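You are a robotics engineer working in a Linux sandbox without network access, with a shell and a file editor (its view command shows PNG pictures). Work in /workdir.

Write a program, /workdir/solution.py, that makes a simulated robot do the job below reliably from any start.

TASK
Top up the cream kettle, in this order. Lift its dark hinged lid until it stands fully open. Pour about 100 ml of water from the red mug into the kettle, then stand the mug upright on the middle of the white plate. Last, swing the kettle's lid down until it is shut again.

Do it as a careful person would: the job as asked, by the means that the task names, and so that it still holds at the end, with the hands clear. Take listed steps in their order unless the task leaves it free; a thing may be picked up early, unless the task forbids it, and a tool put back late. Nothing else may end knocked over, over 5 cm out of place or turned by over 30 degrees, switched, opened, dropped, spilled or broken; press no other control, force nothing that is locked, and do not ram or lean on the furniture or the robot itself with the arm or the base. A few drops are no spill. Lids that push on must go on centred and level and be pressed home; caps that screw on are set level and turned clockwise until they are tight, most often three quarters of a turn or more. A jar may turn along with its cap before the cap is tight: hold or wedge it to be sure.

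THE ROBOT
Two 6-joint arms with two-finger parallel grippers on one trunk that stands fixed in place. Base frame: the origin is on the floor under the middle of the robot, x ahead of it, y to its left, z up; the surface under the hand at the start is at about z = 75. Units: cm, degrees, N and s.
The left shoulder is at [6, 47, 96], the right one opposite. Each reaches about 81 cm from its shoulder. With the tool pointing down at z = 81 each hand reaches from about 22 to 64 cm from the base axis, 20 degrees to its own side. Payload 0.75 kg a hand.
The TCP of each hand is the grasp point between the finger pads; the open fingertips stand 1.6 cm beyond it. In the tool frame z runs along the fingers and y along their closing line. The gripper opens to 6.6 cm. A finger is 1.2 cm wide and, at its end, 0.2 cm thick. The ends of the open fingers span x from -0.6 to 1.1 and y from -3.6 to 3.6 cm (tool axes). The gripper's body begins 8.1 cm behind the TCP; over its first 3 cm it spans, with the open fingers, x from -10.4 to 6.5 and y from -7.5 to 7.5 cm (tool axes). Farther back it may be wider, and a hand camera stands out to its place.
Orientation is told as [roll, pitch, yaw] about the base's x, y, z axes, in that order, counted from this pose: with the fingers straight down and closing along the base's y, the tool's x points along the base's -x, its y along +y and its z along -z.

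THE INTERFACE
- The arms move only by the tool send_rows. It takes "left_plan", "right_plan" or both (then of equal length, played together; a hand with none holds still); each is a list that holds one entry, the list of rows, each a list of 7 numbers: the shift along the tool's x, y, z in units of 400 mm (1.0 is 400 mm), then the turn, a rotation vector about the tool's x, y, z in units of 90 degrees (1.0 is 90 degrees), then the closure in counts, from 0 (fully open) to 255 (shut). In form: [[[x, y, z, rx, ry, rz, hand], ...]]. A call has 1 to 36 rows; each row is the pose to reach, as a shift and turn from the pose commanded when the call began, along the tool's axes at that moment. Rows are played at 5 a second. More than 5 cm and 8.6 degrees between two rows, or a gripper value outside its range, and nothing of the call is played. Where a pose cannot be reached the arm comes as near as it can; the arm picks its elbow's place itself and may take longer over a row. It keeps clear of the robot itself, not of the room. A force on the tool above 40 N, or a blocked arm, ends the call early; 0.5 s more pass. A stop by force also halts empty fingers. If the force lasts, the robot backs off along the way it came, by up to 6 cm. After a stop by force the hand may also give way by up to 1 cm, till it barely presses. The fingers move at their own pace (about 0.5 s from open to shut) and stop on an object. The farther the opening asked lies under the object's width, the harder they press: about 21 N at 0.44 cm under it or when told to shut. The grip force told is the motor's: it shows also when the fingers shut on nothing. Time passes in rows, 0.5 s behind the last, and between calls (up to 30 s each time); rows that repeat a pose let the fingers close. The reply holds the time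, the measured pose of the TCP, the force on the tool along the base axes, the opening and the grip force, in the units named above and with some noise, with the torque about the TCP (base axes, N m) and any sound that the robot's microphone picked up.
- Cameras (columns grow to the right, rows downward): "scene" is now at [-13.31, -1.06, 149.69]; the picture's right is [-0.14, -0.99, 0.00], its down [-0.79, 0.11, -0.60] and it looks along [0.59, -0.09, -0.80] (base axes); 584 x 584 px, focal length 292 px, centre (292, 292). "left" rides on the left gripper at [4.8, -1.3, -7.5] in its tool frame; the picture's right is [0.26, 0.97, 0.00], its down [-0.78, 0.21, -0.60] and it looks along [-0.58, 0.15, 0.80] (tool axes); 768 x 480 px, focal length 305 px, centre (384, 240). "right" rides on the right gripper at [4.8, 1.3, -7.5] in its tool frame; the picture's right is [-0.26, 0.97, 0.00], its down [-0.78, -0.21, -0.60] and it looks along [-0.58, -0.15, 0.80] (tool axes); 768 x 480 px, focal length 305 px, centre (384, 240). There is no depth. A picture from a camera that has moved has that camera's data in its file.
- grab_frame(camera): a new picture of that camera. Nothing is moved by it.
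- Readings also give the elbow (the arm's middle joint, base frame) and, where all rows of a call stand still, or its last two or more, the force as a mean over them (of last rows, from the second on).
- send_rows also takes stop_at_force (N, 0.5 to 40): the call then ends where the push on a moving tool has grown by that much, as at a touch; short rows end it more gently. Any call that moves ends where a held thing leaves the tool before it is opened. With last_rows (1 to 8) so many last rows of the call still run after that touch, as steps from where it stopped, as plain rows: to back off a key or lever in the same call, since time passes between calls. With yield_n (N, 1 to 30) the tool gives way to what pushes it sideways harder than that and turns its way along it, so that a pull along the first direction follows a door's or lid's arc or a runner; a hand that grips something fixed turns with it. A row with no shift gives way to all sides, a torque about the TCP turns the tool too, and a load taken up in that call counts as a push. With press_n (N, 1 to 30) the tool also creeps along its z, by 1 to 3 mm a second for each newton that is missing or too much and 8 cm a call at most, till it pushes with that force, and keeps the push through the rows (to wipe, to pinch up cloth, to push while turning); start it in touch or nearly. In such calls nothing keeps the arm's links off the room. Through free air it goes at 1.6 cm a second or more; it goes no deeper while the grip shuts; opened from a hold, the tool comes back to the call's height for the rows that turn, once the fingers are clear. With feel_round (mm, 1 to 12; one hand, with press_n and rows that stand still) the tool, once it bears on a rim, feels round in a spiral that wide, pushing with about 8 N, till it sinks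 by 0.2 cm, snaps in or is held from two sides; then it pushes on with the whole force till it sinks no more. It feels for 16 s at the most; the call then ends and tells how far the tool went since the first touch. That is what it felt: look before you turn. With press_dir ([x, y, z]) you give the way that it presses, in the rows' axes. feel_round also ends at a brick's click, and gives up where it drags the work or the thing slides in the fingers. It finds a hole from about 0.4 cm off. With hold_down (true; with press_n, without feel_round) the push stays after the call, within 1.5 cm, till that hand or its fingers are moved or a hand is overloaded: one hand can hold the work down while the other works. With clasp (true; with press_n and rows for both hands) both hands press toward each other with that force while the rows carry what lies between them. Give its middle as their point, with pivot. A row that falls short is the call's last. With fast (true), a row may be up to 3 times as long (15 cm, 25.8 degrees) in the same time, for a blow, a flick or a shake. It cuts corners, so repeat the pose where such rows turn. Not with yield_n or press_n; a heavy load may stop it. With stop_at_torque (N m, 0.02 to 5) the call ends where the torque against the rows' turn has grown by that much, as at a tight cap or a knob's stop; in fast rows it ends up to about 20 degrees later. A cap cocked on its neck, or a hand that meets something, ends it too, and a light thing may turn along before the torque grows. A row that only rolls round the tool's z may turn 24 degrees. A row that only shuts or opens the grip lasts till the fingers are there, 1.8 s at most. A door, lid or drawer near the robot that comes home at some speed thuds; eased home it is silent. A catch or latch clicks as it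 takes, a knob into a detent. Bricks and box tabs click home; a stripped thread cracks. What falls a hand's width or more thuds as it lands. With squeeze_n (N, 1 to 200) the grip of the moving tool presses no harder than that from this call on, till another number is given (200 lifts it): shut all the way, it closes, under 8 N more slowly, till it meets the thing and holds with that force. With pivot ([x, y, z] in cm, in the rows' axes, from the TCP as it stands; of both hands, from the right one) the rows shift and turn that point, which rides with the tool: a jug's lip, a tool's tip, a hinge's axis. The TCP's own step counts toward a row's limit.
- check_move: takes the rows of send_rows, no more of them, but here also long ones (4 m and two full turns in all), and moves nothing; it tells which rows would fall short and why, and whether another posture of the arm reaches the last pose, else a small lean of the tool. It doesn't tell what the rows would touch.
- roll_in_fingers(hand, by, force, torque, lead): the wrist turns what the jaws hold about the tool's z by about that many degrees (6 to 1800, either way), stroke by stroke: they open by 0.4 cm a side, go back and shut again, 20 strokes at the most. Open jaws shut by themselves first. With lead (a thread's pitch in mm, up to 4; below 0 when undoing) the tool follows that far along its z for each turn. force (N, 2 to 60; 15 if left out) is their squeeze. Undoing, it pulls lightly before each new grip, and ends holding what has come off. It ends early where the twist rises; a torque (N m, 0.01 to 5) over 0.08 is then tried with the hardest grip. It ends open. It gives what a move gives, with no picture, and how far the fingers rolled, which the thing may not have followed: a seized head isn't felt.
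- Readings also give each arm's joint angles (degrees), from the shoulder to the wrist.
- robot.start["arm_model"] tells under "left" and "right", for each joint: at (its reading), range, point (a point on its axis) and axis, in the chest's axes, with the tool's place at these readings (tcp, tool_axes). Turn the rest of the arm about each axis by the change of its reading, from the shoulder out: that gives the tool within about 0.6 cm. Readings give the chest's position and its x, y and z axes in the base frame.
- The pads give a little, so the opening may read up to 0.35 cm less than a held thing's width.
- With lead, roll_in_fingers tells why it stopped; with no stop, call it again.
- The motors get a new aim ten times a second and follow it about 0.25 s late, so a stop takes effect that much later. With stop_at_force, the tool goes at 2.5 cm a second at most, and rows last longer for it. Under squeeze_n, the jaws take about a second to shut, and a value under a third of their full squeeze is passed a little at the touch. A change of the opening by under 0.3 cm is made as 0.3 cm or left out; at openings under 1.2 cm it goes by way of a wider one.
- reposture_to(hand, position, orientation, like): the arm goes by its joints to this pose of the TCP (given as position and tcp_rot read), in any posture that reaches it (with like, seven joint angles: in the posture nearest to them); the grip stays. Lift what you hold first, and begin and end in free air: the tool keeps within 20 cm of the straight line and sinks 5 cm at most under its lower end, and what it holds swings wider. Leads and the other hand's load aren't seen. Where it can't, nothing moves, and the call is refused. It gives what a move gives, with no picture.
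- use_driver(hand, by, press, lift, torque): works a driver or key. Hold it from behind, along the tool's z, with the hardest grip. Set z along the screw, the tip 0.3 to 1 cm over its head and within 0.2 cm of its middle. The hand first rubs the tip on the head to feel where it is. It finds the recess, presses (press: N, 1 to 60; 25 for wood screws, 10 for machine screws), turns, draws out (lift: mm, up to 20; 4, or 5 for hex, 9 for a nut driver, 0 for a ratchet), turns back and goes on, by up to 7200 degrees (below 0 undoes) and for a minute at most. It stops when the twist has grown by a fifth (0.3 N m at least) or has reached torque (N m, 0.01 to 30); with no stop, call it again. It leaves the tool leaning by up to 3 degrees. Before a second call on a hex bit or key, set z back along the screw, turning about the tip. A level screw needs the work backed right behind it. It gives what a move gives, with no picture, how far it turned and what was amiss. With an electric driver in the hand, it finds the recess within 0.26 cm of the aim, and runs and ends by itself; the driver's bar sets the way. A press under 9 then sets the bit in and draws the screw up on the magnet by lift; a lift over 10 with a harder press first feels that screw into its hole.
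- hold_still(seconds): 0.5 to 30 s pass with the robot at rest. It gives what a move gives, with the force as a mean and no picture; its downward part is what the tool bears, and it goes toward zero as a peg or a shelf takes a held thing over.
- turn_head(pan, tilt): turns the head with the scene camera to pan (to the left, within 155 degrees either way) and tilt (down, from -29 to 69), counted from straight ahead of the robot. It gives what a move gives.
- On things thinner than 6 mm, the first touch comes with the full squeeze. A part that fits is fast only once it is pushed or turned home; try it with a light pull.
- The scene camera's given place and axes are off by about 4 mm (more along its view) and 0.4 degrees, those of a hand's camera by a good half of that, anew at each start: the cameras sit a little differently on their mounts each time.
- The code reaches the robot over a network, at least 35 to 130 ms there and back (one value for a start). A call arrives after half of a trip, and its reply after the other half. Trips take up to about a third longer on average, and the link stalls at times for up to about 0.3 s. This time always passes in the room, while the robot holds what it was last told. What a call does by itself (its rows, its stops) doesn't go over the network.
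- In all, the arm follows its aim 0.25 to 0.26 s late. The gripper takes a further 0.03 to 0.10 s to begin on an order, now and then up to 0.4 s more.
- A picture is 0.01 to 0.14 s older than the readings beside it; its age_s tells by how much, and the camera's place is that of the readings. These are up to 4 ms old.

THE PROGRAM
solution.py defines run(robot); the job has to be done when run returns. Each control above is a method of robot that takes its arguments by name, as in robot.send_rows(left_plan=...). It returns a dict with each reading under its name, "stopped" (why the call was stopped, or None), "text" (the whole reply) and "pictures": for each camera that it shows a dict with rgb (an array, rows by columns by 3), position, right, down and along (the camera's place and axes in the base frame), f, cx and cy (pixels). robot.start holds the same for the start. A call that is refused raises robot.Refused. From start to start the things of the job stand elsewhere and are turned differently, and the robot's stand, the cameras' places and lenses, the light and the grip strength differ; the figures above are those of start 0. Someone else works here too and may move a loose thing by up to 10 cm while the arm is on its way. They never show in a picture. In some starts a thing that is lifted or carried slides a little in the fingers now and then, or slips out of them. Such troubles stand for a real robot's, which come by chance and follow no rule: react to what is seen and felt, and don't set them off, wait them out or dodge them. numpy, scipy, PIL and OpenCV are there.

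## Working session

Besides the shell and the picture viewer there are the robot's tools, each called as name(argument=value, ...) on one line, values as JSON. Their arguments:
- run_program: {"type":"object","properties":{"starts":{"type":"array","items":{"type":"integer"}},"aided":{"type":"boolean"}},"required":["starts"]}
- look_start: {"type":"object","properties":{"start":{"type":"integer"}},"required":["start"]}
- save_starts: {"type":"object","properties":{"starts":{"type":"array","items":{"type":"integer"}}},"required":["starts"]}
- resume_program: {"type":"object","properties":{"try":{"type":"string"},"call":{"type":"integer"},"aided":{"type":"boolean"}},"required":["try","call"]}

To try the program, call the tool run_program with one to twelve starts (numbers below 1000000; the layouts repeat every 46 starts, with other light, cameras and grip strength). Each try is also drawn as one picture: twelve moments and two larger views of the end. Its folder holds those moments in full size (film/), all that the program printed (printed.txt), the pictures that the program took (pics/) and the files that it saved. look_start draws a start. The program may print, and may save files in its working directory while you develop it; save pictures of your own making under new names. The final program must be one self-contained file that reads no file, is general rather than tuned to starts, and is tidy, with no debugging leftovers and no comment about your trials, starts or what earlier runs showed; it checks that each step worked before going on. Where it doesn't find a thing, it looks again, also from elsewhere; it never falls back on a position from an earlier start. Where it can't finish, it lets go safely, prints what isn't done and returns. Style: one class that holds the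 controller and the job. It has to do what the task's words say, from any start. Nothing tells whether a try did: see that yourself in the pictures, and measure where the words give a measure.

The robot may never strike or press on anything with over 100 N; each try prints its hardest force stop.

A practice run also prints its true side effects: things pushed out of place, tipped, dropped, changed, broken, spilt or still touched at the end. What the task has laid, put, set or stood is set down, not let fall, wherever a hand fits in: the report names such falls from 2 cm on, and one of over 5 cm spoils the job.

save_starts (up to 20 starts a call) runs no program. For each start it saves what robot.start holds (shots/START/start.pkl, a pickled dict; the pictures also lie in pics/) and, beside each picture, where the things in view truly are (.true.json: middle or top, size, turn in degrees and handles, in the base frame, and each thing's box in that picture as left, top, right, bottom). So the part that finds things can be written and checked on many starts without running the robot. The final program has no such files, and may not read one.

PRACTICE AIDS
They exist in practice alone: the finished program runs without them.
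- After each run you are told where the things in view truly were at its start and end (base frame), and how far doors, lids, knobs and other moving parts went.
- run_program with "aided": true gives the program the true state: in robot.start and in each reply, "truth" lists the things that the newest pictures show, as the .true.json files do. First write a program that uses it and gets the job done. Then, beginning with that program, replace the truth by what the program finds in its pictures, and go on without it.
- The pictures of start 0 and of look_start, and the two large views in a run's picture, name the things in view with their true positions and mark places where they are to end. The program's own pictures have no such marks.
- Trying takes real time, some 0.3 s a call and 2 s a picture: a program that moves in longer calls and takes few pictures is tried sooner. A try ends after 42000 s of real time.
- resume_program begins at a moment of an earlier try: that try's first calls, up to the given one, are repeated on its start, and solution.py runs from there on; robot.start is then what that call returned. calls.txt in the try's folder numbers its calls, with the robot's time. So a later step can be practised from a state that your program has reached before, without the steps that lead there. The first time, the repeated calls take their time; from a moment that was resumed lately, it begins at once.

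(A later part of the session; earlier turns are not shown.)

```bash
cd /workdir; cat src/e_ctrl.py; cat dev/harness.py dev/e8.py dev/mk.sh
```

```text
# ---------------------------------------------------------------- the controller and the job

class KettleJob:
    def __init__(self, robot):
        self.robot = robot
        self.readings = robot.start
        self.offsets = {hand: np.zeros(6) for hand in SHOULDERS}
        self.camera_shift = {hand: np.zeros(3) for hand in SHOULDERS}
        self.calibrated = set()
        self.commanded = {hand: self.joints(hand) for hand in SHOULDERS}
        self.aimed = {hand: self.tool(hand) for hand in SHOULDERS}
        self.opening = {hand: FULL_OPENING for hand in SHOULDERS}
        self.things = {}
        self.lid_angle = 0.0
        self.holder, self.mug_in_tool = None, None

    # ------------------------------------------------------------ moving

    def joints(self, hand):
        """The joint angles that go with the tool's pose as the motors read it."""
        roll, pitch, yaw = self.readings[hand + "_tcp_rot"]
        return joints_of(hand, upright(self.readings[hand + "_position"], yaw) @ turn(Y, pitch) @ turn(X, roll) @ DOWN)

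    def tool(self, hand):
        return tool_of(hand, self.joints(hand) + self.offsets[hand])

    def width(self, hand):
        return self.readings[hand + "_gripper_width"]

    def send(self, hand, commands, **limits):
        steps = invert(tool_of(hand, self.commanded[hand])) @ tool_of(hand, np.array(commands))
        closure = np.full(len(steps), 255 * ramp(self.opening[hand], FULL_OPENING, 0))
        rows = np.column_stack([spot(steps) / 40, twist_of(steps) / 90, closure])
        self.readings = self.robot.send_rows(**{hand + "_plan": [rows.tolist()]}, **limits)
        self.commanded[hand] = commands[-1]
        if self.readings["stopped"] or "out of reach" in self.readings["text"]:
            self.commanded[hand], self.aimed[hand] = self.joints(hand), self.tool(hand)
            raise RuntimeError(f"the {hand} arm was stopped: {self.readings['stopped'] or 'out of reach'}")

    def grip(self, hand, opening, rows=3, **limits):
        self.opening[hand] = opening
        self.send(hand, [self.commanded[hand]] * rows, **limits)

    def move(self, hand, poses, pace=1.0, touching=False):
        """Eases the tool along a path, making up for the joints' zero errors, sag and friction.

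        In free air the path starts where the tool is. In touch with something it starts where the tool was last
        aimed, so that the push doesn't build up from move to move.
        """
        poses = np.array([self.aimed[hand] if touching else self.tool(hand), *poses])
        before = joints_of(hand, poses[0]) - self.offsets[hand]
        lag = np.clip(self.commanded[hand] - before, -JOINT_PLAY - 1.2, JOINT_PLAY + 1.2)
        play = np.clip(lag - JOINT_SAG, -JOINT_PLAY, JOINT_PLAY)
        sag = lag - play
        self.commanded[hand], self.aimed[hand] = before + lag, poses[-1]
        marks = paces(poses, 1.9 * pace, 4.0 * pace)
        calls = int(np.ceil(marks[-1] / 34))
        ease = (1 - np.cos(np.linspace(0, np.pi, int(marks[-1] / calls) + 3)[1:])) / 2
        for call in range(calls):
            commands = []
            for joints in joints_of(hand, resample(poses, marks, (call + ease) / calls * marks[-1])) - self.offsets[hand]:
                play = np.clip(play + np.clip(6 * (joints - before), -1.2, 1.2), -JOINT_PLAY, JOINT_PLAY)
                commands.append(joints + sag + play)
                before = joints
            self.send(hand, commands)

    def settle(self, hand, pose, tolerance=0.25, pace=0.5):
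        for _ in range(3):
            self.move(hand, [pose], pace)
            if length(spot(self.tool(hand)) - spot(pose)) < tolerance:
                return

    def room(self, *names):
        shapes = {"kettle": kettle_shape(0.8, self.lid_angle), "mug": mug_shape(0.8), "plate": plate_shape(0.8)}
        return cKDTree(np.vstack([place(self.things[name], shapes[name][0]) for name in names or self.things]))

    def travel(self, hand, goal):
        body = hand_shape(2.0, self.opening[hand])
        if hand == self.holder:
            body = np.vstack([body, place(self.mug_in_tool, mug_shape(1.2)[0])])
            legs = route(hand, self.tool(hand), goal, self.room("kettle", "plate"), body, self.mug_in_tool)
        else:
            legs = route(hand, self.tool(hand), goal, self.room(), body)
        for leg in legs:
            self.move(hand, leg[1:], 0.6 if hand == self.holder else 1.0)

    def stand_aside(self, hand):
        """Swings a raised arm about its shoulder, out of the head camera's view of the table."""
        joints = np.tile(joints_of(hand, self.tool(hand)), (20, 1))
        joints[:, 0] = np.linspace(joints[0, 0], 18 * np.sign(SHOULDERS[hand][1]), 20)
        self.move(hand, tool_of(hand, joints[1:]))

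    def park(self, hand):
        outward = 18 * np.sign(SHOULDERS[hand][1])
        self.travel(hand, upright(SHOULDERS[hand] + 34 * heading(outward) + 14 * Z, outward) @ DOWN)

    # ------------------------------------------------------------ looking

    def picture(self, camera):
        """A new picture; a hand camera's place is corrected by its arm's calibration."""
        view = dict(self.robot.grab_frame(camera=camera)["pictures"][camera])
        keys = "right", "down", "along", "position"
        view["pose"] = np.vstack([np.column_stack([view[key] for key in keys]), [0, 0, 0, 1]])
        if camera in SHOULDERS:
            in_tool = shift(self.camera_shift[camera]) @ invert(tool_of(camera, self.joints(camera))) @ view["pose"]
            view["pose"] = self.tool(camera) @ in_tool
        view.update(zip(keys, view["pose"][:3].T))
        if camera in SHOULDERS:
            view["hidden"] = finger_mask(view, self.tool(camera), self.width(camera))
        return view

    def survey(self, *names):
        """Finds things with the head camera, turning the head to look again for any that it misses."""
        all_round = range(0, 360, 10)
        looks = {"kettle": (kettle_shape(0.22, self.lid_angle), KETTLE_HEIGHT, 9.5, all_round),
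                 "mug": (mug_shape(0.18), MUG_HEIGHT, 6.5, all_round), "plate": (plate_shape(0.22), PLATE_HEIGHT, 11.6, [0])}
        least_quality = {"kettle": 0.48, "mug": 0.4, "plate": 0.58}
        missing = set(names)
        pan, tilt = self.robot.start["head pan, tilt"]
        for aside, lower in ((0, 0), (20, -5), (-20, -5), (0, -10)):
            if aside or lower:
                self.readings = self.robot.turn_head(pan=pan + aside, tilt=tilt + lower)
            view = self.picture("scene")
            maps = colour_maps(view)
            for name in sorted(missing):
                match = find_shape(view, maps, *looks[name])
                if match["quality"] > least_quality[name]:
                    self.things[name] = match["pose"]
                    missing.remove(name)
            if not missing:
                return
        raise RuntimeError("can't see the " + " or the ".join(sorted(missing)))

    def sighting(self, hand, name, view):
        """A standing thing's pose in a hand camera's picture, or None if it isn't near where it was."""
        feature, edges = {"kettle": (brightness, KETTLE_RIM if self.lid_angle > 45 else LID_EDGES),
                          "mug": (warmth, MUG_RIM), "plate": (warmth, PLATE_RIM)}[name]
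        if hand == self.holder:
            view = dict(view, hidden=view["hidden"] | silhouette(view, place(self.held_mug(), mug_shape(1.0)[0]), 8))
        scales, leeway = ([1.0], STANDING) if hand in self.calibrated else (np.arange(0.86, 1.17, 0.025), LOOSE)
        ajar = lid_pose(self.lid_angle) if edges is LID_EDGES else np.eye(4)
        rough = search_edges(view, feature(view), edges, self.things[name] @ ajar, 5.0, scales)
        pose, share = fit_edges(view, feature(view), edges, rough, leeway)
        return pose @ invert(ajar) if share > 0.5 else None

    def locate(self, hand, name):
        """Takes a thing's place from a new picture of a hand camera, and returns the picture."""
        view = self.picture(hand)
        pose = self.sighting(hand, name, view)
        if pose is None:
            raise RuntimeError(f"the {name} isn't where it was")
        self.things[name] = upright(spot(pose), yaw_of(pose) + (handle_turn(view, pose) if name == "mug" else 0))
        return view

    def viewpoints(self, hand, name, count):
        camera = invert(self.tool(hand)) @ self.picture(hand)["pose"]
        return viewpoints(hand, self.things[name], camera, self.room(), count)

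    def calibrate(self, hand, name):
        """Looks at one thing in several postures to learn the zero errors of an arm's joints."""
        if hand in self.calibrated:
            return
        self.opening[hand] = FULL_OPENING
        joints, seen = [], []
        for pose in self.viewpoints(hand, name, 5):
            self.travel(hand, pose)
            sighting = self.sighting(hand, name, self.picture(hand))
            if sighting is None:
                raise RuntimeError(f"the {name} isn't where it was")
            joints.append(self.joints(hand))
            seen.append(invert(self.tool(hand)) @ sighting)
        offsets, camera_shift, misses = fit_offsets(hand, np.array(joints), np.array(seen), self.things[name])
        if np.sum(misses < 0.35) < 4:
            raise RuntimeError(f"the looks at the {name} don't agree")
        self.offsets[hand], self.camera_shift[hand] = offsets, camera_shift
        self.calibrated.add(hand)
        self.locate(hand, name)

    # ------------------------------------------------------------ the mug in the hand

    def held_mug(self):
        return self.tool(self.holder) @ self.mug_in_tool

    def check_hold(self):
        """Sees how the mug sits in the fingers now, and returns the picture."""
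        view = self.picture(self.holder)
        pose, share = fit_edges(view, warmth(view), MUG_RIM, self.held_mug(), IN_HAND, (1.2, 0.7, 0.35, 0.18, 0.1))
        if share < 0.5 or self.width(self.holder) < 0.15:
            raise RuntimeError("the mug isn't in the fingers")
        self.mug_in_tool = invert(self.tool(self.holder)) @ pose
        return view

    def pinch(self, hand, least, most):
        self.grip(hand, 0, 7, squeeze_n=6)
        self.grip(hand, 0, 2, squeeze_n=200)
        if not least < self.width(hand) < most:
            raise RuntimeError(f"the {hand} fingers didn't get a good hold")

    def pick_up(self, hand, grip):
        self.opening[hand] = RIM_OPENING
        self.travel(hand, self.things["mug"] @ shift(Z, 6) @ grip)
        self.locate(hand, "mug")
        self.settle(hand, self.things["mug"] @ shift(Z, 4) @ grip)
        self.settle(hand, self.things["mug"] @ grip)
        self.pinch(hand, 0.15, 1.6)
        self.holder, self.mug_in_tool = hand, invert(self.tool(hand)) @ self.things["mug"]
        self.move(hand, [shift(Z, 2) @ self.tool(hand)], 0.25)
        self.check_hold()

    def set_down(self, goal):
        hand = self.holder
        self.settle(hand, shift(Z, 1.2) @ goal @ invert(self.mug_in_tool), pace=0.3)
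        self.move(hand, [shift(Z, -0.4) @ goal @ invert(self.mug_in_tool)], 0.15)
        self.things["mug"], self.holder = goal, None
        self.grip(hand, RIM_OPENING, 4)
        self.move(hand, [shift(Z, 6) @ self.tool(hand)], 0.5)



import pickle, sys, time, traceback
np.set_printoptions(precision=2, suppress=True, linewidth=220)
class Tap:
    """Wraps the robot: logs every call with the truth."""
    def __init__(s, robot):
        s.r = robot; s.start = robot.start; s.Refused = robot.Refused; s.log = []; s.T = {}; s.f = open('dev.txt', 'w'); s.n = 0; s.np = 0; s.job = None
        s.take(robot.start, 'start')
    def take(s, rep, tag):
        for t in rep.get('truth') or []:
            if t['name'] == 'mug' and abs(t['size'][1] - 7.8) > .05: continue
            s.T[t['name']] = t
        rep = dict(rep)
        if s.job is not None:
            j = s.job; rep['job'] = dict(things={k: v.copy() for k, v in j.things.items()}, mug_in_tool=j.mug_in_tool, holder=j.holder, lid_angle=j.lid_angle, offsets=dict(j.offsets), camera_shift=dict(j.camera_shift), calibrated=set(j.calibrated), commanded=dict(j.commanded), aimed=dict(j.aimed))
        s.log.append((tag, rep))
    def say(s, *a): print(*a, file=s.f)
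    def truth(s):
        T = s.T
        if not all(k in T for k in ('kettle lid', 'kettle', 'mug')): return ''
        return f"| lid {T['kettle lid']['now']} K {T['kettle']['centre']} {T['kettle']['yaw']} {T['kettle']['tilt']} M {T['mug']['centre']} {T['mug']['yaw']} {T['mug']['tilt']}".replace(', ', ',')
    def __getattr__(s, name):
        def call(**kw):
            st = [f.name for f in traceback.extract_stack()[:-1]]
            st = [n for n in st[st.index('dev_run') + 1:] if n not in ('send', '<genexpr>', '<lambda>', 'picture', 'run', 'attempt')]
            tag = '>'.join(st[-3:])
            rep = getattr(s.r, name)(**kw); s.n += 1; s.take(rep, tag); s.log[-1][1]['args'] = kw
            if name == 'grab_frame':
                s.say(s.n, tag, 'PIC', s.np, kw['camera']); s.np += 1
            else:
                s.np += len(rep.get('pictures') or {})
                h = 'right' if 'right_plan' in kw else 'left' if 'left_plan' in kw else (s.job and s.job.holder) or 'left'
                ex = {k: v for k, v in rep.items() if not k.startswith(('left', 'right', 'chest', 'head')) and k not in ('text', 'truth', 'pictures', 'time_s', 'stops so far') and v is not None}
                err = np.array(rep[h + '_position']) - spot(s.job.aimed[h])
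                s.say(s.n, tag, h[0], 't', rep['time_s'], np.round(rep[h + '_position'], 1), 'e', np.round(err, 1), 'F', np.round(rep[h + '_force']).astype(int), 'w', rep[h + '_gripper_width'], s.truth(), ex or '')
            return rep
        return call
    def true(s, name):
        T = s.T
        if name == 'mug': return upright(np.r_[(T['mug']['centre'] - 1.9 * heading(T['mug']['yaw']))[:2], T['mug']['centre'][2] + 4.75], T['mug']['yaw'])
        if name == 'kettle': return upright(np.r_[(T['kettle']['centre'] - 2.8 * heading(T['kettle']['yaw']))[:2], 94.6], T['kettle']['yaw'])
        return shift(np.r_[T['side plate']['centre'][:2], 77.2])
def dev_run(robot, make, body):
    tap = Tap(robot); t0 = time.process_time()
    try:
        job = make(tap); tap.job = job; body(job, tap)
    except Exception:
        tap.say(traceback.format_exc()); print(traceback.format_exc()[-700:])
    finally:
        tap.say('cpu', time.process_time() - t0); tap.f.close(); pickle.dump(tap.log, open('log.pkl', 'wb'))
def fmt(p): return f'{spot(p)} {twist_of(p)}'

class Dev(KettleJob):
    def sighting(s, hand, name, view):
        p = super().sighting(hand, name, view); t = s.robot
        t.say('     sight', name, None if p is None else (f'{spot(p) - spot(t.true(name))} {twist_of(p @ invert(t.true(name))).round(1)}' if t.T else spot(p)), 'share %.2f' % LAST[1]); return p
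    def locate(s, hand, name):
        v = super().locate(hand, name); t = s.robot
        if t.T and name == 'mug': t.say('     yaw err', round(wrap(yaw_of(s.things[name]) - yaw_of(t.true(name)))))
        return v
    def calibrate(s, hand, name):
        if hand in s.calibrated: return
        super().calibrate(hand, name); s.robot.say('     CAL', hand, s.offsets[hand], s.camera_shift[hand])
    def check_hold(s):
        v = super().check_hold(); t = s.robot; m = s.held_mug()
        t.say('     hold tcp-in-mug', spot(invert(s.mug_in_tool)), 'axis-in-tool', np.degrees(np.arcsin(s.mug_in_tool[:2, 2])).round(1), 'tilt %.1f' % tilt_of(m), 'share %.2f' % LAST[1],
              *((t.T['mug']['tilt'], 'err', place(m, np.array([[1.9, 0, -4.75]]))[0] - t.T['mug']['centre']) if t.T else ())); return v
LAST = [None, 0]; _fit = fit_edges
def fit_edges(*a, **k):
    LAST[:] = _fit(*a, **k); return tuple(LAST)
def body(j, tap):
    h = 'right'
    j.stand_aside('left'); j.stand_aside('right'); j.survey('kettle', 'mug', 'plate')
    j.calibrate(h, 'mug')
    for lean in (45, -30, 30):
        m = j.things['mug']; C = combinations(range(60, 301, 15), (-1, 1)); G = rim_grip(C[0], C[1], lean)
        def tilted(az, off, t): return shift(Z, 4) @ turn(Z, az + 180 + off) @ shift(Z, -4) @ turn(Y, t) @ shift(Z, 4) @ turn(Z, -az - 180 - off)
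        P = np.stack([m @ G, m @ shift(Z, 6) @ G] + [m @ tilted(C[0], off, t) @ G for off, t in ((0, 35), (0, 0), (45, 35), (0, 0), (90, 35)) + (((0, 0), (0, 50), (0, 75), (0, 100)) if lean == 30 else ())], 1)
        c = path_strain(h, P) + crowding(j.room('kettle', 'plate'), P, hand_shape(2), 4).max(1); i = c.argmin(); tap.say('== lean', lean, C[:, i], c[i])
        if c[i] > 20: continue
        j.pick_up(h, G[i]); m = j.things['mug']
        for off in (0, 45, 90) if lean != 30 else ():
            j.move(h, m @ tilted(C[0, i], off, np.array([0, 17, 35.])) @ G[i], .5); tap.hold_still(seconds=3); tap.say('  off', off); j.check_hold()
        if lean != 30:
            j.move(h, [m @ shift(Z, 4) @ G[i]], .5); j.check_hold(); j.set_down(m); j.locate(h, 'mug'); continue
        for t in (0, 35, 48, 56, 64, 72, 78, 84, 100):
            j.move(h, [m @ tilted(C[0, i], 0, t) @ invert(j.mug_in_tool)], .25); tap.hold_still(seconds=2.5); j.check_hold()
        j.picture('scene')
def run(robot): dev_run(robot, Dev, body)
#!/bin/bash
# mk.sh experiment.py -> solution.py
cd /workdir; cat src/[a-g]_*.py dev/harness.py dev/$1 > solution.py; python3 -c "import ast;ast.parse(open('/workdir/solution.py').read())"
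```

```bash
cd /workdir; grep -E "==|hold |off|CAL|sight|yaw|cpu|Error" runs/011_start20/dev.txt | cut -c1-200 | grep -v PIC; echo; grep -E "==|hold |off|CAL|sight|yaw|cpu|Error" runs/011_start13/dev.txt | cut -c1-200| grep -v PIC
```

```text
     sight mug [-0.36  0.18 -0.41] [-3.2 -3.  -4. ] share 1.00
     sight mug [-0.61  1.5   0.37] [-0.1 -2.9 -4.1] share 1.00
     sight mug [-1.4   0.81 -0.74] [-0.8 -3.  -4. ] share 1.00
     sight mug [ 1.17 -0.48 -0.22] [-1.7 -4.  -4. ] share 1.00
     sight mug [-1.01  0.03 -0.84] [-3.4 -2.4 -4. ] share 1.00
     sight mug [-0.19  0.44  0.02] [-0.2 -0.1 -4. ] share 1.00
     yaw err 2
     CAL right [-0.83 -0.2  -0.13  4.32 -0.17 -0.34] [ 0.18  0.19 -0.05]
== lean 45 [255.   1.] 0.0
     sight mug [-0.26  0.46  0.12] [-0. -0.  2.] share 1.02
     yaw err 2
     hold tcp-in-mug [-0.87 -3.36 -0.87] axis-in-tool [27.9  3.1] tilt 16.7 share 1.02 13 err [-0.52  0.54 -0.1 ]
  off 0
     hold tcp-in-mug [-0.78 -3.38 -0.82] axis-in-tool [27.7  0.9] tilt 39.0 share 1.02 38 err [-0.53  0.55  0.1 ]
  off 45
     hold tcp-in-mug [-0.74 -3.38 -0.75] axis-in-tool [28.9  0.3] tilt 26.5 share 1.02 28 err [-0.48  0.43  0.07]
  off 90
     hold tcp-in-mug [-0.48 -3.69 -0.54] axis-in-tool [9.8 6. ] tilt 6.4 share 1.00 5 err [-0.99  0.27  0.16]
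     hold tcp-in-mug [-0.5  -3.7  -0.47] axis-in-tool [10.2  5.4] tilt 34.8 share 1.00 34 err [-1.06  0.24 -0.08]
     sight mug [-0.09  0.34  0.12] [  0.1   0.2 -21. ] share 1.01
     yaw err -21
== lean -30 [255.  -1.] 0.0
     sight mug [-0.09  0.51  0.08] [ -0.1  -0.2 -20.9] share 0.96
     yaw err -3
     hold tcp-in-mug [-1.09 -3.41 -0.99] axis-in-tool [-27.1  -1. ] tilt 3.4 share 1.02 4 err [-0.3   0.38  0.03]
  off 0
     hold tcp-in-mug [-2.03  0.69 -3.17] axis-in-tool [-26.1  -6.4] tilt 41.1 share 0.64 32 err [-1.9  -2.47  3.86]
  off 45
     hold tcp-in-mug [-1.43 -1.35 -2.37] axis-in-tool [-24.5  -1.9] tilt 33.5 share 0.80 30 err [-1.67 -0.43  2.27]
  off 90
     hold tcp-in-mug [-1.08 -2.91 -1.21] axis-in-tool [-26.8   2.3] tilt 32.7 share 0.98 31 err [-0.72  0.09  0.48]
     hold tcp-in-mug [-1.02 -3.06 -1.21] axis-in-tool [-25.7   1.8] tilt 4.0 share 0.97 5 err [-0.72  0.04  0.17]
     sight mug [-0.15  0.5   0.05] [-0.1 -0.2 -4.7] share 0.95
     yaw err -2
== lean 30 [105.  -1.] 0.9759657807048475
     sight mug [-0.05  0.46  0.03] [-0.1  0.1 -1.7] share 1.01
     yaw err -2
     hold tcp-in-mug [-0.99  3.8  -0.33] axis-in-tool [24.5 -4.7] tilt 6.7 share 1.02 9 err [-0.49  0.14 -0.38]
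     hold tcp-in-mug [-1.02  3.35 -1.25] axis-in-tool [24.5 -8.8] tilt 4.1 share 1.02 3 err [0.06 0.5  0.17]
     hold tcp-in-mug [-0.64  3.58 -0.62] axis-in-tool [21.  1.] tilt 25.7 share 0.99 27 err [-0.11  0.56 -0.15]
     hold tcp-in-mug [-0.49  3.46 -0.75] axis-in-tool [19.5  5.2] tilt 43.6 share 1.00 44 err [0.02 0.64 0.16]
     hold tcp-in-mug [-0.43  3.54 -0.74] axis-in-tool [19.3  5.5] tilt 55.6 share 0.98 56 err [0.01 0.57 0.2 ]
     hold tcp-in-mug [-0.54  3.46 -0.72] axis-in-tool [19.3  5.5] tilt 64.1 share 1.01 64 err [-0.01  0.65  0.23]
     hold tcp-in-mug [-0.5   3.47 -0.76] axis-in-tool [19.2  5.5] tilt 72.2 share 0.98 72 err [0.   0.59 0.28]
     hold tcp-in-mug [-0.41  3.47 -0.71] axis-in-tool [19.2  5.8] tilt 77.6 share 1.00 78 err [-0.09  0.57  0.36]
     hold tcp-in-mug [-0.45  3.52 -0.62] axis-in-tool [19.3  6.5] tilt 83.0 share 0.99 84 err [-0.02  0.65  0.26]
     hold tcp-in-mug [-0.43  3.49 -0.59] axis-in-tool [19.1  6.7] tilt 100.1 share 0.99 101 err [-0.08  0.64  0.29]
cpu 9.368353968000001

     sight mug [ 0.93 -1.96  0.19] [ 1.9  2.7 -4. ] share 1.00
     sight mug [ 0.46 -0.96  1.2 ] [ 1.2  3.7 -4. ] share 1.00
     sight mug [ 2.01 -1.07  1.58] [ 4.6  1.1 -4. ] share 1.00
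     sight mug [-1.63 -0.32  0.82] [ 3.3  4.8 -4. ] share 1.00
     sight mug [ 0.81 -0.53  1.64] [ 2.4  2.2 -4. ] share 1.00
     sight mug [ 0.28 -1.19  0.1 ] [-0.1 -0.1 -4. ] share 1.00
     yaw err 2
     CAL right [ 1.08  0.64  0.49 -5.96 -0.82  1.33] [-0.16 -0.09  0.11]
== lean 45 [285.   1.] 0.0
     sight mug [ 0.27 -1.11  0.17] [ 0. -0.  2.] share 1.02
     yaw err 2
     hold tcp-in-mug [ 1.12 -3.46 -0.4 ] axis-in-tool [34.4  5.4] tilt 12.3 share 0.93 15 err [ 0.44 -0.96 -0.01]
  off 0
     hold tcp-in-mug [ 1.38 -3.29 -0.37] axis-in-tool [31.5 -4.7] tilt 32.5 share 0.97 35 err [ 0.44 -1.02  0.12]
  off 45
     hold tcp-in-mug [ 1.33 -3.34 -0.27] axis-in-tool [29.7 -1.4] tilt 25.4 share 0.97 27 err [ 0.29 -0.96  0.08]
  off 90
     hold tcp-in-mug [ 1.22 -3.4  -0.31] axis-in-tool [28.1  2.2] tilt 18.6 share 0.97 19 err [ 0.18 -1.01 -0.03]
     hold tcp-in-mug [ 1.22 -3.37 -0.13] axis-in-tool [28.4  0.6] tilt 16.3 share 0.97 17 err [ 0.32 -0.97 -0.08]
     sight mug [ 0.32 -1.13  0.27] [ 0. -0. -7.] share 1.02
     yaw err 8
== lean -30 [105.   1.] 0.0
     sight mug [ 0.62 -1.16  0.29] [-0.1  0.2  8. ] share 0.97
     yaw err 8
     hold tcp-in-mug [-1.25  3.23 -0.89] axis-in-tool [-29.1   1.6] tilt 1.0 share 0.93 0 err [ 0.86 -0.88  0.16]
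  off 0
     hold tcp-in-mug [-1.17  3.02 -1.02] axis-in-tool [-28.4  -2.2] tilt 33.5 share 0.95 32 err [ 0.9  -1.02  0.5 ]
  off 45
     hold tcp-in-mug [-1.08  3.33 -0.63] axis-in-tool [-29.8  -3.8] tilt 32.5 share 0.78 33 err [ 0.81 -1.02 -0.01]
  off 90
     hold tcp-in-mug [-0.97  3.54 -0.33] axis-in-tool [-30.5  -4.8] tilt 34.8 share 0.74 36 err [ 0.51 -1.05 -0.3 ]
     hold tcp-in-mug [-1.06  3.29 -0.69] axis-in-tool [-29.2  -3.1] tilt 3.5 share 0.86 3 err [ 0.83 -0.96  0.1 ]
     sight mug [ 0.62 -1.15  0.25] [-0.1  0.3  5.9] share 1.02
     yaw err 6
== lean 30 [120.  -1.] 0.25789066071847344
     sight mug [ 0.45 -1.05  0.28] [-0.   0.1  5.9] share 1.01
     yaw err 6
     hold tcp-in-mug [-1.91  3.24 -1.  ] axis-in-tool [22.1 -7.8] tilt 10.1 share 1.02 9 err [ 0.37 -1.07 -0.  ]
     hold tcp-in-mug [-1.94  3.39 -0.8 ] axis-in-tool [21.7 -8.3] tilt 0.9 share 1.04 3 err [ 0.31 -1.18 -0.16]
    raise RuntimeError(f"the {hand} arm was stopped: {self.readings['stopped'] or 'out of reach'}")
RuntimeError: the right arm was stopped: stopped in row 18 (right hand): the held thing left the tool; the commanded pose is now the measured one
cpu 7.4975325690000005
```

```bash
cd /workdir; tail -45 runs/011_start13/dev.txt | cut -c1-260; cat dev/hv.py dev/vt.py dev/lp.py
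```

```text
     hold tcp-in-mug [-0.97  3.54 -0.33] axis-in-tool [-30.5  -4.8] tilt 34.8 share 0.74 36 err [ 0.51 -1.05 -0.3 ]
74 body>move r t 207.5 [31.  -3.7 89.1] e [0.  1.  1.1] F [  7   7 -12] w 0.46 | lid -0.0 K [45.0,15.4,84.8] 96.0 0 M [29.0,-8.3,83.3] -61.0 3 
75 body>check_hold>check_hold PIC 20 right
     hold tcp-in-mug [-1.06  3.29 -0.69] axis-in-tool [-29.2  -3.1] tilt 3.5 share 0.86 3 err [ 0.83 -0.96  0.1 ]
76 set_down>settle>move r t 209.2 [30.9 -3.8 86.9] e [0.1 1.1 1.6] F [ 17  16 -10] w 0.46 | lid -0.0 K [45.0,15.4,84.8] 96.0 0 M [29.0,-8.3,80.9] -61.0 0 
77 body>set_down>move r t 211.1 [31.  -3.7 85.9] e [0.2 1.2 2.2] F [3 3 0] w 0.46 | lid -0.0 K [45.0,15.4,84.8] 96.0 0 M [29.1,-8.2,79.9] -61.0 1 
78 body>set_down>grip r t 212.6 [31.  -3.7 85.9] e [0.2 1.2 2.3] F [2 3 5] w 3.17 | lid -0.0 K [45.0,15.4,84.8] 96.0 0 M [29.2,-8.1,79.7] -61.0 0 
79 body>set_down>move r t 214.8 [30.7 -4.1 91.9] e [-0.1  0.7  1.7] F [ -2   0 -10] w 3.17 | lid -0.0 K [45.0,15.4,84.8] 96.0 0 M [29.2,-8.1,79.7] -61.0 0 
80 body>locate>locate PIC 21 right
     sight mug [ 0.62 -1.15  0.25] [-0.1  0.3  5.9] share 1.02
     yaw err 6
== lean 30 [120.  -1.] 0.25789066071847344
81 pick_up>travel>move r t 218.8 [ 32.5   0.6 104.4] e [-0.6  0.4  2.1] F [-16 -20  -9] w 3.17 | lid -0.0 K [45.0,15.4,84.8] 96.0 0 M [29.2,-8.1,79.7] -61.0 0 
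82 pick_up>travel>move r t 226.3 [30.4 -3.4 91.7] e [-0.2  0.9  2. ] F [4 5 5] w 3.17 | lid -0.0 K [45.0,15.4,84.8] 96.0 0 M [29.2,-8.1,79.7] -61.0 0 
83 pick_up>locate>locate PIC 22 right
     sight mug [ 0.45 -1.05  0.28] [-0.   0.1  5.9] share 1.01
     yaw err 6
84 pick_up>settle>move r t 227.8 [30.  -3.2 89.6] e [-0.4  1.1  1.9] F [4 3 6] w 3.17 | lid -0.0 K [45.0,15.4,84.8] 96.0 0 M [29.2,-8.1,79.7] -61.0 0 
85 pick_up>settle>move r t 229.5 [30.4 -3.2 85.4] e [-0.1  1.1  1.6] F [4 4 6] w 3.17 | lid -0.0 K [45.0,15.4,84.8] 96.0 0 M [29.2,-8.1,79.7] -61.0 0 
86 pick_up>pinch>grip r t 232.8 [30.2 -3.4 85.1] e [-0.2  0.9  1.4] F [-8 -9  3] w 0.81 | lid -0.0 K [45.0,15.4,84.8] 96.0 0 M [29.4,-8.3,79.8] -56.0 0 
87 pick_up>pinch>grip r t 233.8 [30.2 -3.4 85.1] e [-0.2  0.9  1.4] F [ -9 -10   2] w 0.81 | lid -0.0 K [45.0,15.4,84.8] 96.0 0 M [29.4,-8.3,79.8] -56.0 0 
88 body>pick_up>move r t 235.6 [30.1 -3.9 86.1] e [-0.2  0.7  0.8] F [  0   1 -14] w 0.85 | lid -0.0 K [45.0,15.4,84.8] 96.0 0 M [29.0,-8.4,79.9] -57.0 9 
89 pick_up>check_hold>check_hold PIC 23 right
     hold tcp-in-mug [-1.91  3.24 -1.  ] axis-in-tool [22.1 -7.8] tilt 10.1 share 1.02 9 err [ 0.37 -1.07 -0.  ]
90 body>move r t 238.6 [29.9 -3.1 89.7] e [-0.4  0.9  1.9] F [-16 -21  -6] w 0.87 | lid -0.0 K [45.0,15.4,84.8] 96.0 0 M [29.6,-7.9,84.2] -58.0 3 
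91 body r t 241.7 [29.9 -3.1 89.7] e [-0.4  0.9  1.9] F [-16 -21  -6] w 0.87 | lid -0.0 K [45.0,15.4,84.8] 96.0 0 M [29.6,-7.9,84.2] -58.0 3 
92 body>check_hold>check_hold PIC 24 right
     hold tcp-in-mug [-1.94  3.39 -0.8 ] axis-in-tool [21.7 -8.3] tilt 0.9 share 1.04 3 err [ 0.31 -1.18 -0.16]
93 body>move r t 246.1 [29.7 -4.2 89.9] e [0.4 2.  0.3] F [14 18 -9] w 0.78 | lid -0.0 K [45.0,15.4,84.8] 96.0 0 M [29.0,-7.7,83.0] -61.0 18 
94 body>move r t 250.7 [29.7 -5.4 91.5] e [0.4 0.9 1.9] F [-6 -6 -2] w 0.0 | lid -0.0 K [45.0,15.4,84.8] 96.0 0 M [29.1,-4.8,79.7] -63.0 0 {'stopped': 'stopped in row 18 (right hand): the held thing left the tool; the commanded pose is now the measured one', '
Traceback (most recent call last):
  File "solution.py", line 895, in dev_run
    job = make(tap); tap.job = job; body(job, tap)
                                    ~~~~^^^^^^^^^^
  File "solution.py", line 936, in body
    j.move(h, [m @ tilted(C[0, i], 0, t) @ invert(j.mug_in_tool)], .25); tap.hold_still(seconds=2.5); j.check_hold()
    ~~~~~~^^^^^^^^^^^^^^^^^^^^^^^^^^^^^^^^^^^^^^^^^^^^^^^^^^^^^^^^^^^^^
  File "solution.py", line 696, in move
    self.send(hand, commands)
    ~~~~~~~~~^^^^^^^^^^^^^^^^
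  File "solution.py", line 669, in send
    raise RuntimeError(f"the {hand} arm was stopped: {self.readings['stopped'] or 'out of reach'}")
RuntimeError: the right arm was stopped: stopped in row 18 (right hand): the held thing left the tool; the commanded pose is now the measured one

cpu 7.4975325690000005
import time,vt,sys,glob
for f in sorted(glob.glob('/workdir/src/[a-e]_*.py')): exec(compile(open(f).read(),f,'exec'))
np.set_printoptions(precision=2,suppress=True,linewidth=200)
def toolof(p,h=None):
    h=h or p['cam'];l=p['last'];r=l[h+'_tcp_rot']
    return shift(np.array(l[h+'_position']))@turn(Z,r[2])@turn(Y,r[1])@turn(X,r[0])@DOWN
def prep(p):
    p['hidden']=finger_mask(p,toolof(p),p['last'][p['cam']+'_gripper_width']);return p
def draw(p,pts,im=None,col=(0,255,0)):
    if im is None:
        im=(255*(p['rgb']/255.)**.7).astype(np.uint8)
        if 'hidden' in p: im[cv2.Canny(p['hidden'].astype(np.uint8)*255,50,100)>0]=(0,0,255)
    for u,v in np.rint(project(p,pts)).astype(int):
        if 0<=v<im.shape[0] and 0<=u<im.shape[1]: im[v,u]=col
    return im
def true_mug(T): return upright(np.r_[(T['mug']['centre']-1.9*heading(T['mug']['yaw']))[:2],T['mug']['centre'][2]+4.75],T['mug']['yaw'])
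def true_kettle(T):
    y=T['kettle']['yaw'];return upright(np.r_[(T['kettle']['centre']-2.8*heading(y))[:2],94.6],y)
def true_plate(T): return shift(np.r_[T['side plate']['centre'][:2],77.2])
import pickle,json,cv2,numpy as np
def load(s): return pickle.load(open(f'/workdir/shots/{s}/start.pkl','rb'))
def truth(s):
    T={}
    for c in ['scene','left','right']:
        for t in json.load(open(f'/workdir/shots/{s}/pics/000_{c}.true.json'))['things']: T.setdefault(t['name'],t)
    return T
def proj(p,X):
    D=np.asarray(X,float)-p['position']; z=D@p['along']
    return np.stack([p['cx']+p['f']*(D@p['right'])/z,p['cy']+p['f']*(D@p['down'])/z],-1)
def plan(p,c,half,n,rot=0):
    g=np.linspace(half,-half,n); X,Y=np.meshgrid(g,g,indexing='ij')
    cs,sn=np.cos(np.radians(rot)),np.sin(np.radians(rot))
    uv=proj(p,np.stack([c[0]+cs*X-sn*Y,c[1]+sn*X+cs*Y,np.full_like(X,c[2])],-1)).astype(np.float32)-.5
    return cv2.remap(p['rgb'],uv[...,0],uv[...,1],cv2.INTER_CUBIC)
def grid(ims,cols):
    ims=list(ims)
    while len(ims)%cols: ims.append(ims[0]*0)
    return np.vstack([np.hstack(ims[i:i+cols]) for i in range(0,len(ims),cols)])
def out(im,name='a'): cv2.imwrite(f'/workdir/v/{name}.png',im[:,:,::-1])
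def label(im,t):
    im=np.ascontiguousarray(im); cv2.putText(im,str(t),(3,15),0,.5,(255,255,0),1); return im
def pics(run):
    L=pickle.load(open(f'/workdir/runs/{run}/log.pkl','rb'));P=[];last=L[0][1];T={}
    for i,(t,r) in enumerate(L):
        if 'left_position' in r: last=r
        for th in r.get('truth') or []:
            if th['name']=='mug' and th['size'][1]!=7.8: continue
            T[th['name']]=th
        if i:
            for c,p in r.get('pictures',{}).items(): P.append(dict(p,cam=c,tag=t,last=last,T=dict(T),job=r.get('job'),call=i))
    return P
def plane(p,o,a,b,ra,rb,s):
    A,B=np.meshgrid(np.arange(ra[0],ra[1],1/s),np.arange(rb[0],rb[1],1/s))
    uv=proj(p,o+A[...,None]*a+B[...,None]*b).astype(np.float32)-.5
    im=cv2.remap(p['rgb'],uv[...,0],uv[...,1],cv2.INTER_CUBIC)
    im=(255*(im/255.)**.55).astype(np.uint8)
    st=2 if s<40 else 1
    for x in range(int(ra[0]),int(ra[1]),st):
        cv2.putText(im,str(x),(int((x-ra[0])*s)-5,12),0,.4,(255,255,0),1)
        for y in range(int(rb[0]),int(rb[1]),st):
            cv2.circle(im,(int((x-ra[0])*s),int((y-rb[0])*s)),1,(255,0,0),-1)
            if x==int(ra[0]): cv2.putText(im,str(y),(2,int((y-rb[0])*s)+4),0,.4,(255,255,0),1)
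    return im
import sys;from vt import *
# lp.py run cols scale idx...
L=pickle.load(open(f'/workdir/runs/{sys.argv[1]}/log.pkl','rb'))
P=[(c,p) for t,r in L[1:] for c,p in r.get('pictures',{}).items()]
print([(i,c) for i,(c,p) in enumerate(P)])
sc=float(sys.argv[3]);ims=[]
for i in (map(int,sys.argv[4:]) if sys.argv[4:] else range(len(P))):
    im=P[i][1]['rgb']
    if P[i][0]=='scene': im=cv2.resize(im[110:350,60:444],None,fx=2,fy=2,interpolation=cv2.INTER_CUBIC)
    ims.append(label(cv2.resize(im,None,fx=sc,fy=sc,interpolation=cv2.INTER_AREA),i))
out(grid(ims,int(sys.argv[2])))
```

```bash
cd /workdir; for r in 011_start20 011_start13; do grep -E "==|pinch>grip|pick_up>move| body>move" runs/$r/dev.txt | sed -E 's/\| lid.*M /M /; s/ t [0-9.]+ \[[^]]*\] e \[[^]]*\]//' | cut -c1-120; done
```

```text
== lean 45 [255.   1.] 0.0
29 pick_up>pinch>grip r F [-4 -5 13] w 1.28 M [33.7,-10.6,80.0] -79.0 7 
30 pick_up>pinch>grip r F [-4 -4 12] w 1.24 M [33.7,-10.6,80.0] -79.0 7 
31 body>pick_up>move r F [  1   1 -14] w 0.76 M [33.5,-9.5,79.9] -68.0 14 
33 body>move r F [-14  -9  -1] w 0.72 M [33.3,-9.4,83.0] -77.0 38 
36 body>move r F [ 12  10 -13] w 0.72 M [34.0,-9.1,82.7] -66.0 14 
37 body>move r F [-13 -12  -4] w 0.72 M [33.7,-9.8,83.0] -69.0 28 
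40 body>move r F [ 12  13 -11] w 0.72 M [34.0,-8.9,82.8] -66.0 14 
41 body>move r F [-10 -16  -5] w 0.52 M [34.3,-8.2,81.9] -57.0 5 
44 body>move r F [ 11  13 -11] w 0.52 M [34.5,-6.9,82.3] -52.0 34 
== lean -30 [255.  -1.] 0.0
56 pick_up>pinch>grip r F [-4 -3  5] w 0.6 M [34.8,-9.8,79.8] -56.0 0 
57 pick_up>pinch>grip r F [-4 -3  5] w 0.6 M [34.8,-9.8,79.8] -56.0 0 
58 body>pick_up>move r F [ -2   1 -16] w 0.52 M [34.4,-9.9,80.5] -54.0 4 
60 body>move r F [-18 -14  -4] w 0.48 M [34.8,-9.3,83.9] -57.0 32 
63 body>move r F [  3   3 -12] w 0.48 M [34.7,-9.2,83.4] -51.0 4 
64 body>move r F [-15 -21  -6] w 0.48 M [34.8,-9.3,83.9] -48.0 30 
67 body>move r F [13 14 -9] w 0.48 M [34.8,-9.4,83.2] -51.0 4 
68 body>move r F [ -9 -19  -5] w 0.48 M [34.8,-9.4,84.3] -47.0 31 
71 body>move r F [12 14 -9] w 0.48 M [34.9,-9.3,83.3] -51.0 5 
== lean 30 [105.  -1.] 0.9759657807048475
87 pick_up>pinch>grip r F [-2 -3  0] w 0.8 M [35.8,-9.2,79.9] -51.0 3 
88 pick_up>pinch>grip r F [-3 -3  0] w 0.8 M [35.8,-9.2,79.9] -51.0 3 
89 body>pick_up>move r F [  2   3 -15] w 0.72 M [35.8,-8.9,80.0] -52.0 9 
91 body>move r F [ -3  -3 -14] w 0.72 M [35.7,-9.1,83.9] -52.0 3 
94 body>move r F [14 15 -8] w 0.52 M [34.9,-9.0,83.5] -55.0 27 
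97 body>move r F [ 14  12 -12] w 0.48 M [35.3,-9.2,83.6] -56.0 44 
100 body>move r F [1 2 3] w 0.48 M [36.0,-9.1,83.5] -54.0 56 
103 body>move r F [1 4 4] w 0.48 M [36.0,-8.7,83.6] -52.0 64 
106 body>move r F [3 4 4] w 0.48 M [36.1,-8.8,83.5] -49.0 72 
109 body>move r F [5 3 4] w 0.48 M [36.3,-8.7,83.5] -47.0 78 
112 body>move r F [-5 -3  8] w 0.48 M [36.2,-8.8,83.6] -44.0 84 
115 body>move r F [-5 -3 10] w 0.48 M [36.0,-8.2,83.9] -36.0 101 
== lean 45 [285.   1.] 0.0
30 pick_up>pinch>grip r F [-2 -2  8] w 0.94 M [28.9,-8.6,79.8] -76.0 4 
31 pick_up>pinch>grip r F [-5 -5  9] w 0.92 M [28.9,-8.6,79.8] -77.0 4 
32 body>pick_up>move r F [ -1  -1 -15] w 0.72 M [27.8,-8.2,80.1] -69.0 14 
34 body>move r F [-17 -12  -2] w 0.55 M [27.7,-7.8,83.6] -69.0 35 
37 body>move r F [ 15  10 -12] w 0.57 M [28.0,-7.0,82.5] -64.0 16 
38 body>move r F [-13 -16  -5] w 0.55 M [28.0,-8.0,83.4] -63.0 28 
41 body>move r F [ 13  12 -12] w 0.55 M [27.9,-7.3,82.2] -64.0 16 
42 body>move r F [ -8 -16  -5] w 0.55 M [28.4,-8.2,82.9] -64.0 19 
45 body>move r F [-3 -1  1] w 0.55 M [27.8,-7.3,82.5] -63.0 17 
== lean -30 [105.   1.] 0.0
59 pick_up>pinch>grip r F [-2 -2  5] w 0.53 M [29.2,-8.3,79.8] -60.0 1 
60 pick_up>pinch>grip r F [-2 -3  4] w 0.53 M [29.2,-8.3,79.8] -60.0 1 
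61 body>pick_up>move r F [ -1   0 -15] w 0.49 M [29.2,-8.7,80.7] -59.0 0 
63 body>move r F [ 14  14 -11] w 0.45 M [29.6,-7.9,84.1] -57.0 33 
66 body>move r F [-15 -16  -4] w 0.45 M [28.9,-8.6,83.8] -61.0 3 
67 body>move r F [-4 -1  1] w 0.45 M [28.7,-7.8,83.1] -56.0 33 
70 body>move r F [-14 -15  -4] w 0.45 M [28.8,-8.6,83.7] -61.0 3 
71 body>move r F [-18 -12   0] w 0.45 M [28.4,-8.0,83.0] -64.0 36 
74 body>move r F [  7   7 -12] w 0.46 M [29.0,-8.3,83.3] -61.0 3 
== lean 30 [120.  -1.] 0.25789066071847344
86 pick_up>pinch>grip r F [-8 -9  3] w 0.81 M [29.4,-8.3,79.8] -56.0 0 
87 pick_up>pinch>grip r F [ -9 -10   2] w 0.81 M [29.4,-8.3,79.8] -56.0 0 
88 body>pick_up>move r F [  0   1 -14] w 0.85 M [29.0,-8.4,79.9] -57.0 9 
90 body>move r F [-16 -21  -6] w 0.87 M [29.6,-7.9,84.2] -58.0 3 
93 body>move r F [14 18 -9] w 0.78 M [29.0,-7.7,83.0] -61.0 18 
94 body>move r F [-6 -6 -2] w 0.0 M [29.1,-4.8,79.7] -63.0 0 {'stopped': 'stopped in row 18 (right hand): the held thing
```

```bash
cd /workdir/dev; python3 lp.py 011_start20 3 0.6 8 9 11 15 16 22 24 26 28; 
```

```text
[(0, 'scene'), (1, 'right'), (2, 'right'), (3, 'right'), (4, 'right'), (5, 'right'), (6, 'right'), (7, 'right'), (8, 'right'), (9, 'right'), (10, 'right'), (11, 'right'), (12, 'right'), (13, 'right'), (14, 'right'), (15, 'right'), (16, 'right'), (17, 'right'), (18, 'right'), (19, 'right'), (20, 'right'), (21, 'right'), (22, 'right'), (23, 'right'), (24, 'right'), (25, 'right'), (26, 'right'), (27, 'right'), (28, 'right'), (29, 'right'), (30, 'right'), (31, 'right'), (32, 'right'), (33, 'scene')]
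```

View /workdir/v/a.png

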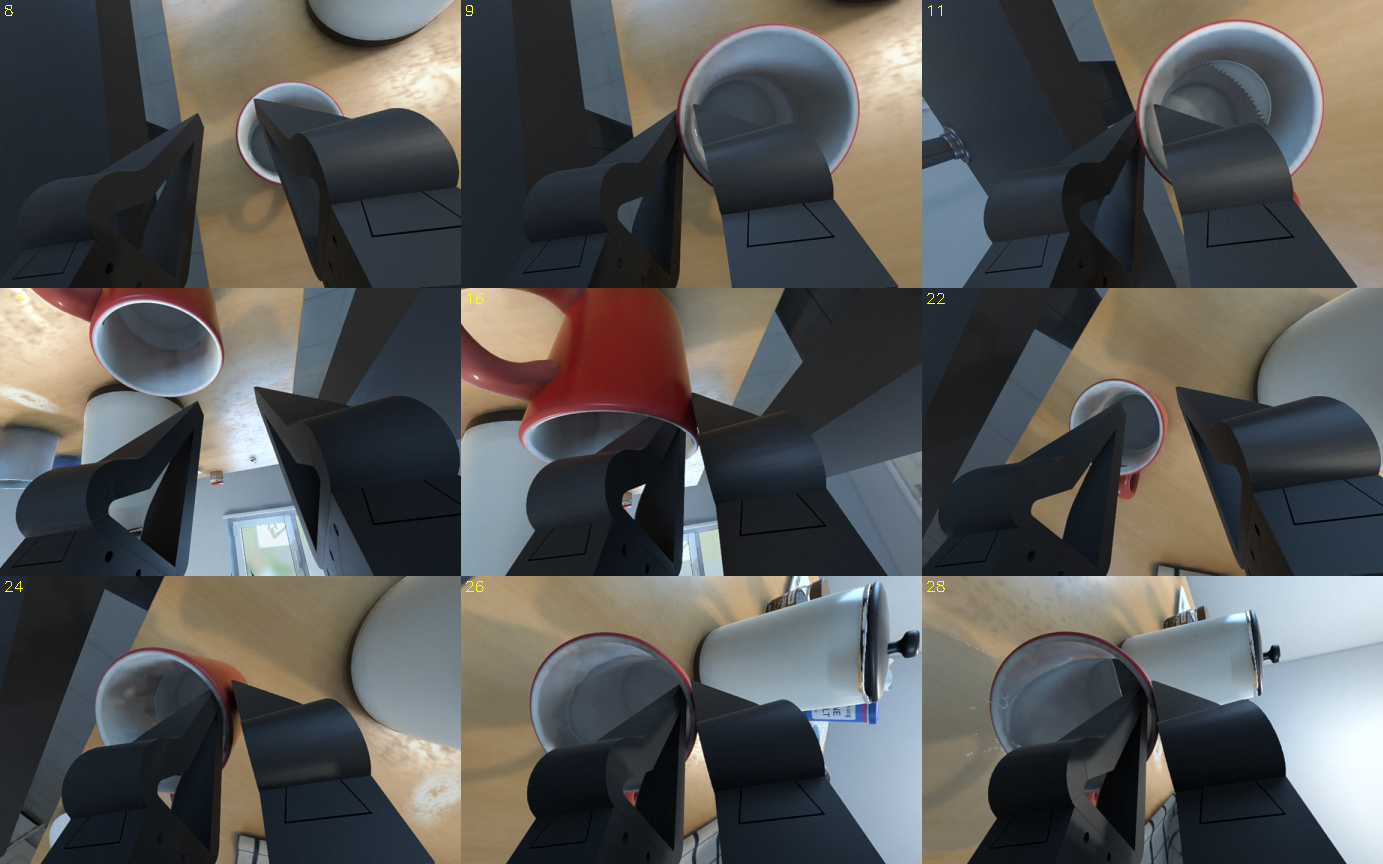

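```bash
cd /workdir/dev; cat t3.py
```

```text
from hv import *
body=hand_shape(2,.5);m0=mug_shape(1.2)[0];m=m0[m0[:,0]<4]
room=cKDTree(kettle_shape(.7,82)[0]+[50,0,94.6]);lid=cKDTree(place(lid_pose(82),lid_shape(.7))+[50,0,94.6]);K0=shift(np.array([50,0,94.6]))
tilt=np.array([48,60,74,86.])
def crw(paths,mugs,m): return np.concatenate([crowding(room,K0@paths[i:i+100],body,4).max(-1)+crowding(lid,K0@mugs[i:i+100],m,2.5).max(-1) for i in range(0,len(paths),100)])
C=combinations(range(0,360,10),range(-90,91,30),(-1,1),(-60,-45,-30,30,45,60),(0,4,8))
aim,off,side,lean,ex=C[...,None]
mugs=pouring(tilt,aim,180+off,np.maximum(0,ex-np.array([3.5,1.8,.3,0])));paths=mugs@rim_grip(0*off,side,lean);cr=crw(paths,mugs,m)
D=combinations(range(0,360,10),range(70,291,20),(-1,1),(0,15,30,45,60),(0,3))
aim,lip,side,lean,ex=D[...,None]
mugs2=pouring(tilt,aim,lip,ex);paths2=mugs2@shift(np.array([6.3,0,-2.3]))@turn(Y,lean)@turn(Z,90+90*side)@DOWN;cr2=crw(paths2,mugs2,m0)
for s in range(36):
    T=vt.truth(s);k=true_kettle(T);o=f"{s:2d} {length((spot(k)-SHOULDERS['left'])[:2]):.0f} {wrap(yaw_of(k)-bearing(spot(k)-SHOULDERS['left'])):4.0f}"
    c=path_strain('left',k@paths)+cr+(C[1]/90)**2+(C[3]/45)**2+C[4]/6
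    for mk in (abs(C[3])<=30,abs(C[3])<=45,abs(C[3])<=60):
        i=np.argmin(np.where(mk,c,np.inf));o+=' | '+(f'{c[i]:4.1f} '+' '.join('%3d'%v for v in C[:,i]) if c[i]<20 and mk[i] else ' '*24)
    for h in SHOULDERS:
        c=path_strain(h,k@paths2)+cr2+(D[3]/60)**2+D[4]/6
        for mk in (D[2]<0,D[2]>0)[:2 if h=='left' else 1]:
            i=np.argmin(np.where(mk,c,np.inf));o+=' # '+(f'{c[i]:4.1f} '+' '.join('%3d'%v for v in D[:,i]) if c[i]<20 and mk[i] else ' '*24)
    print(o)
```

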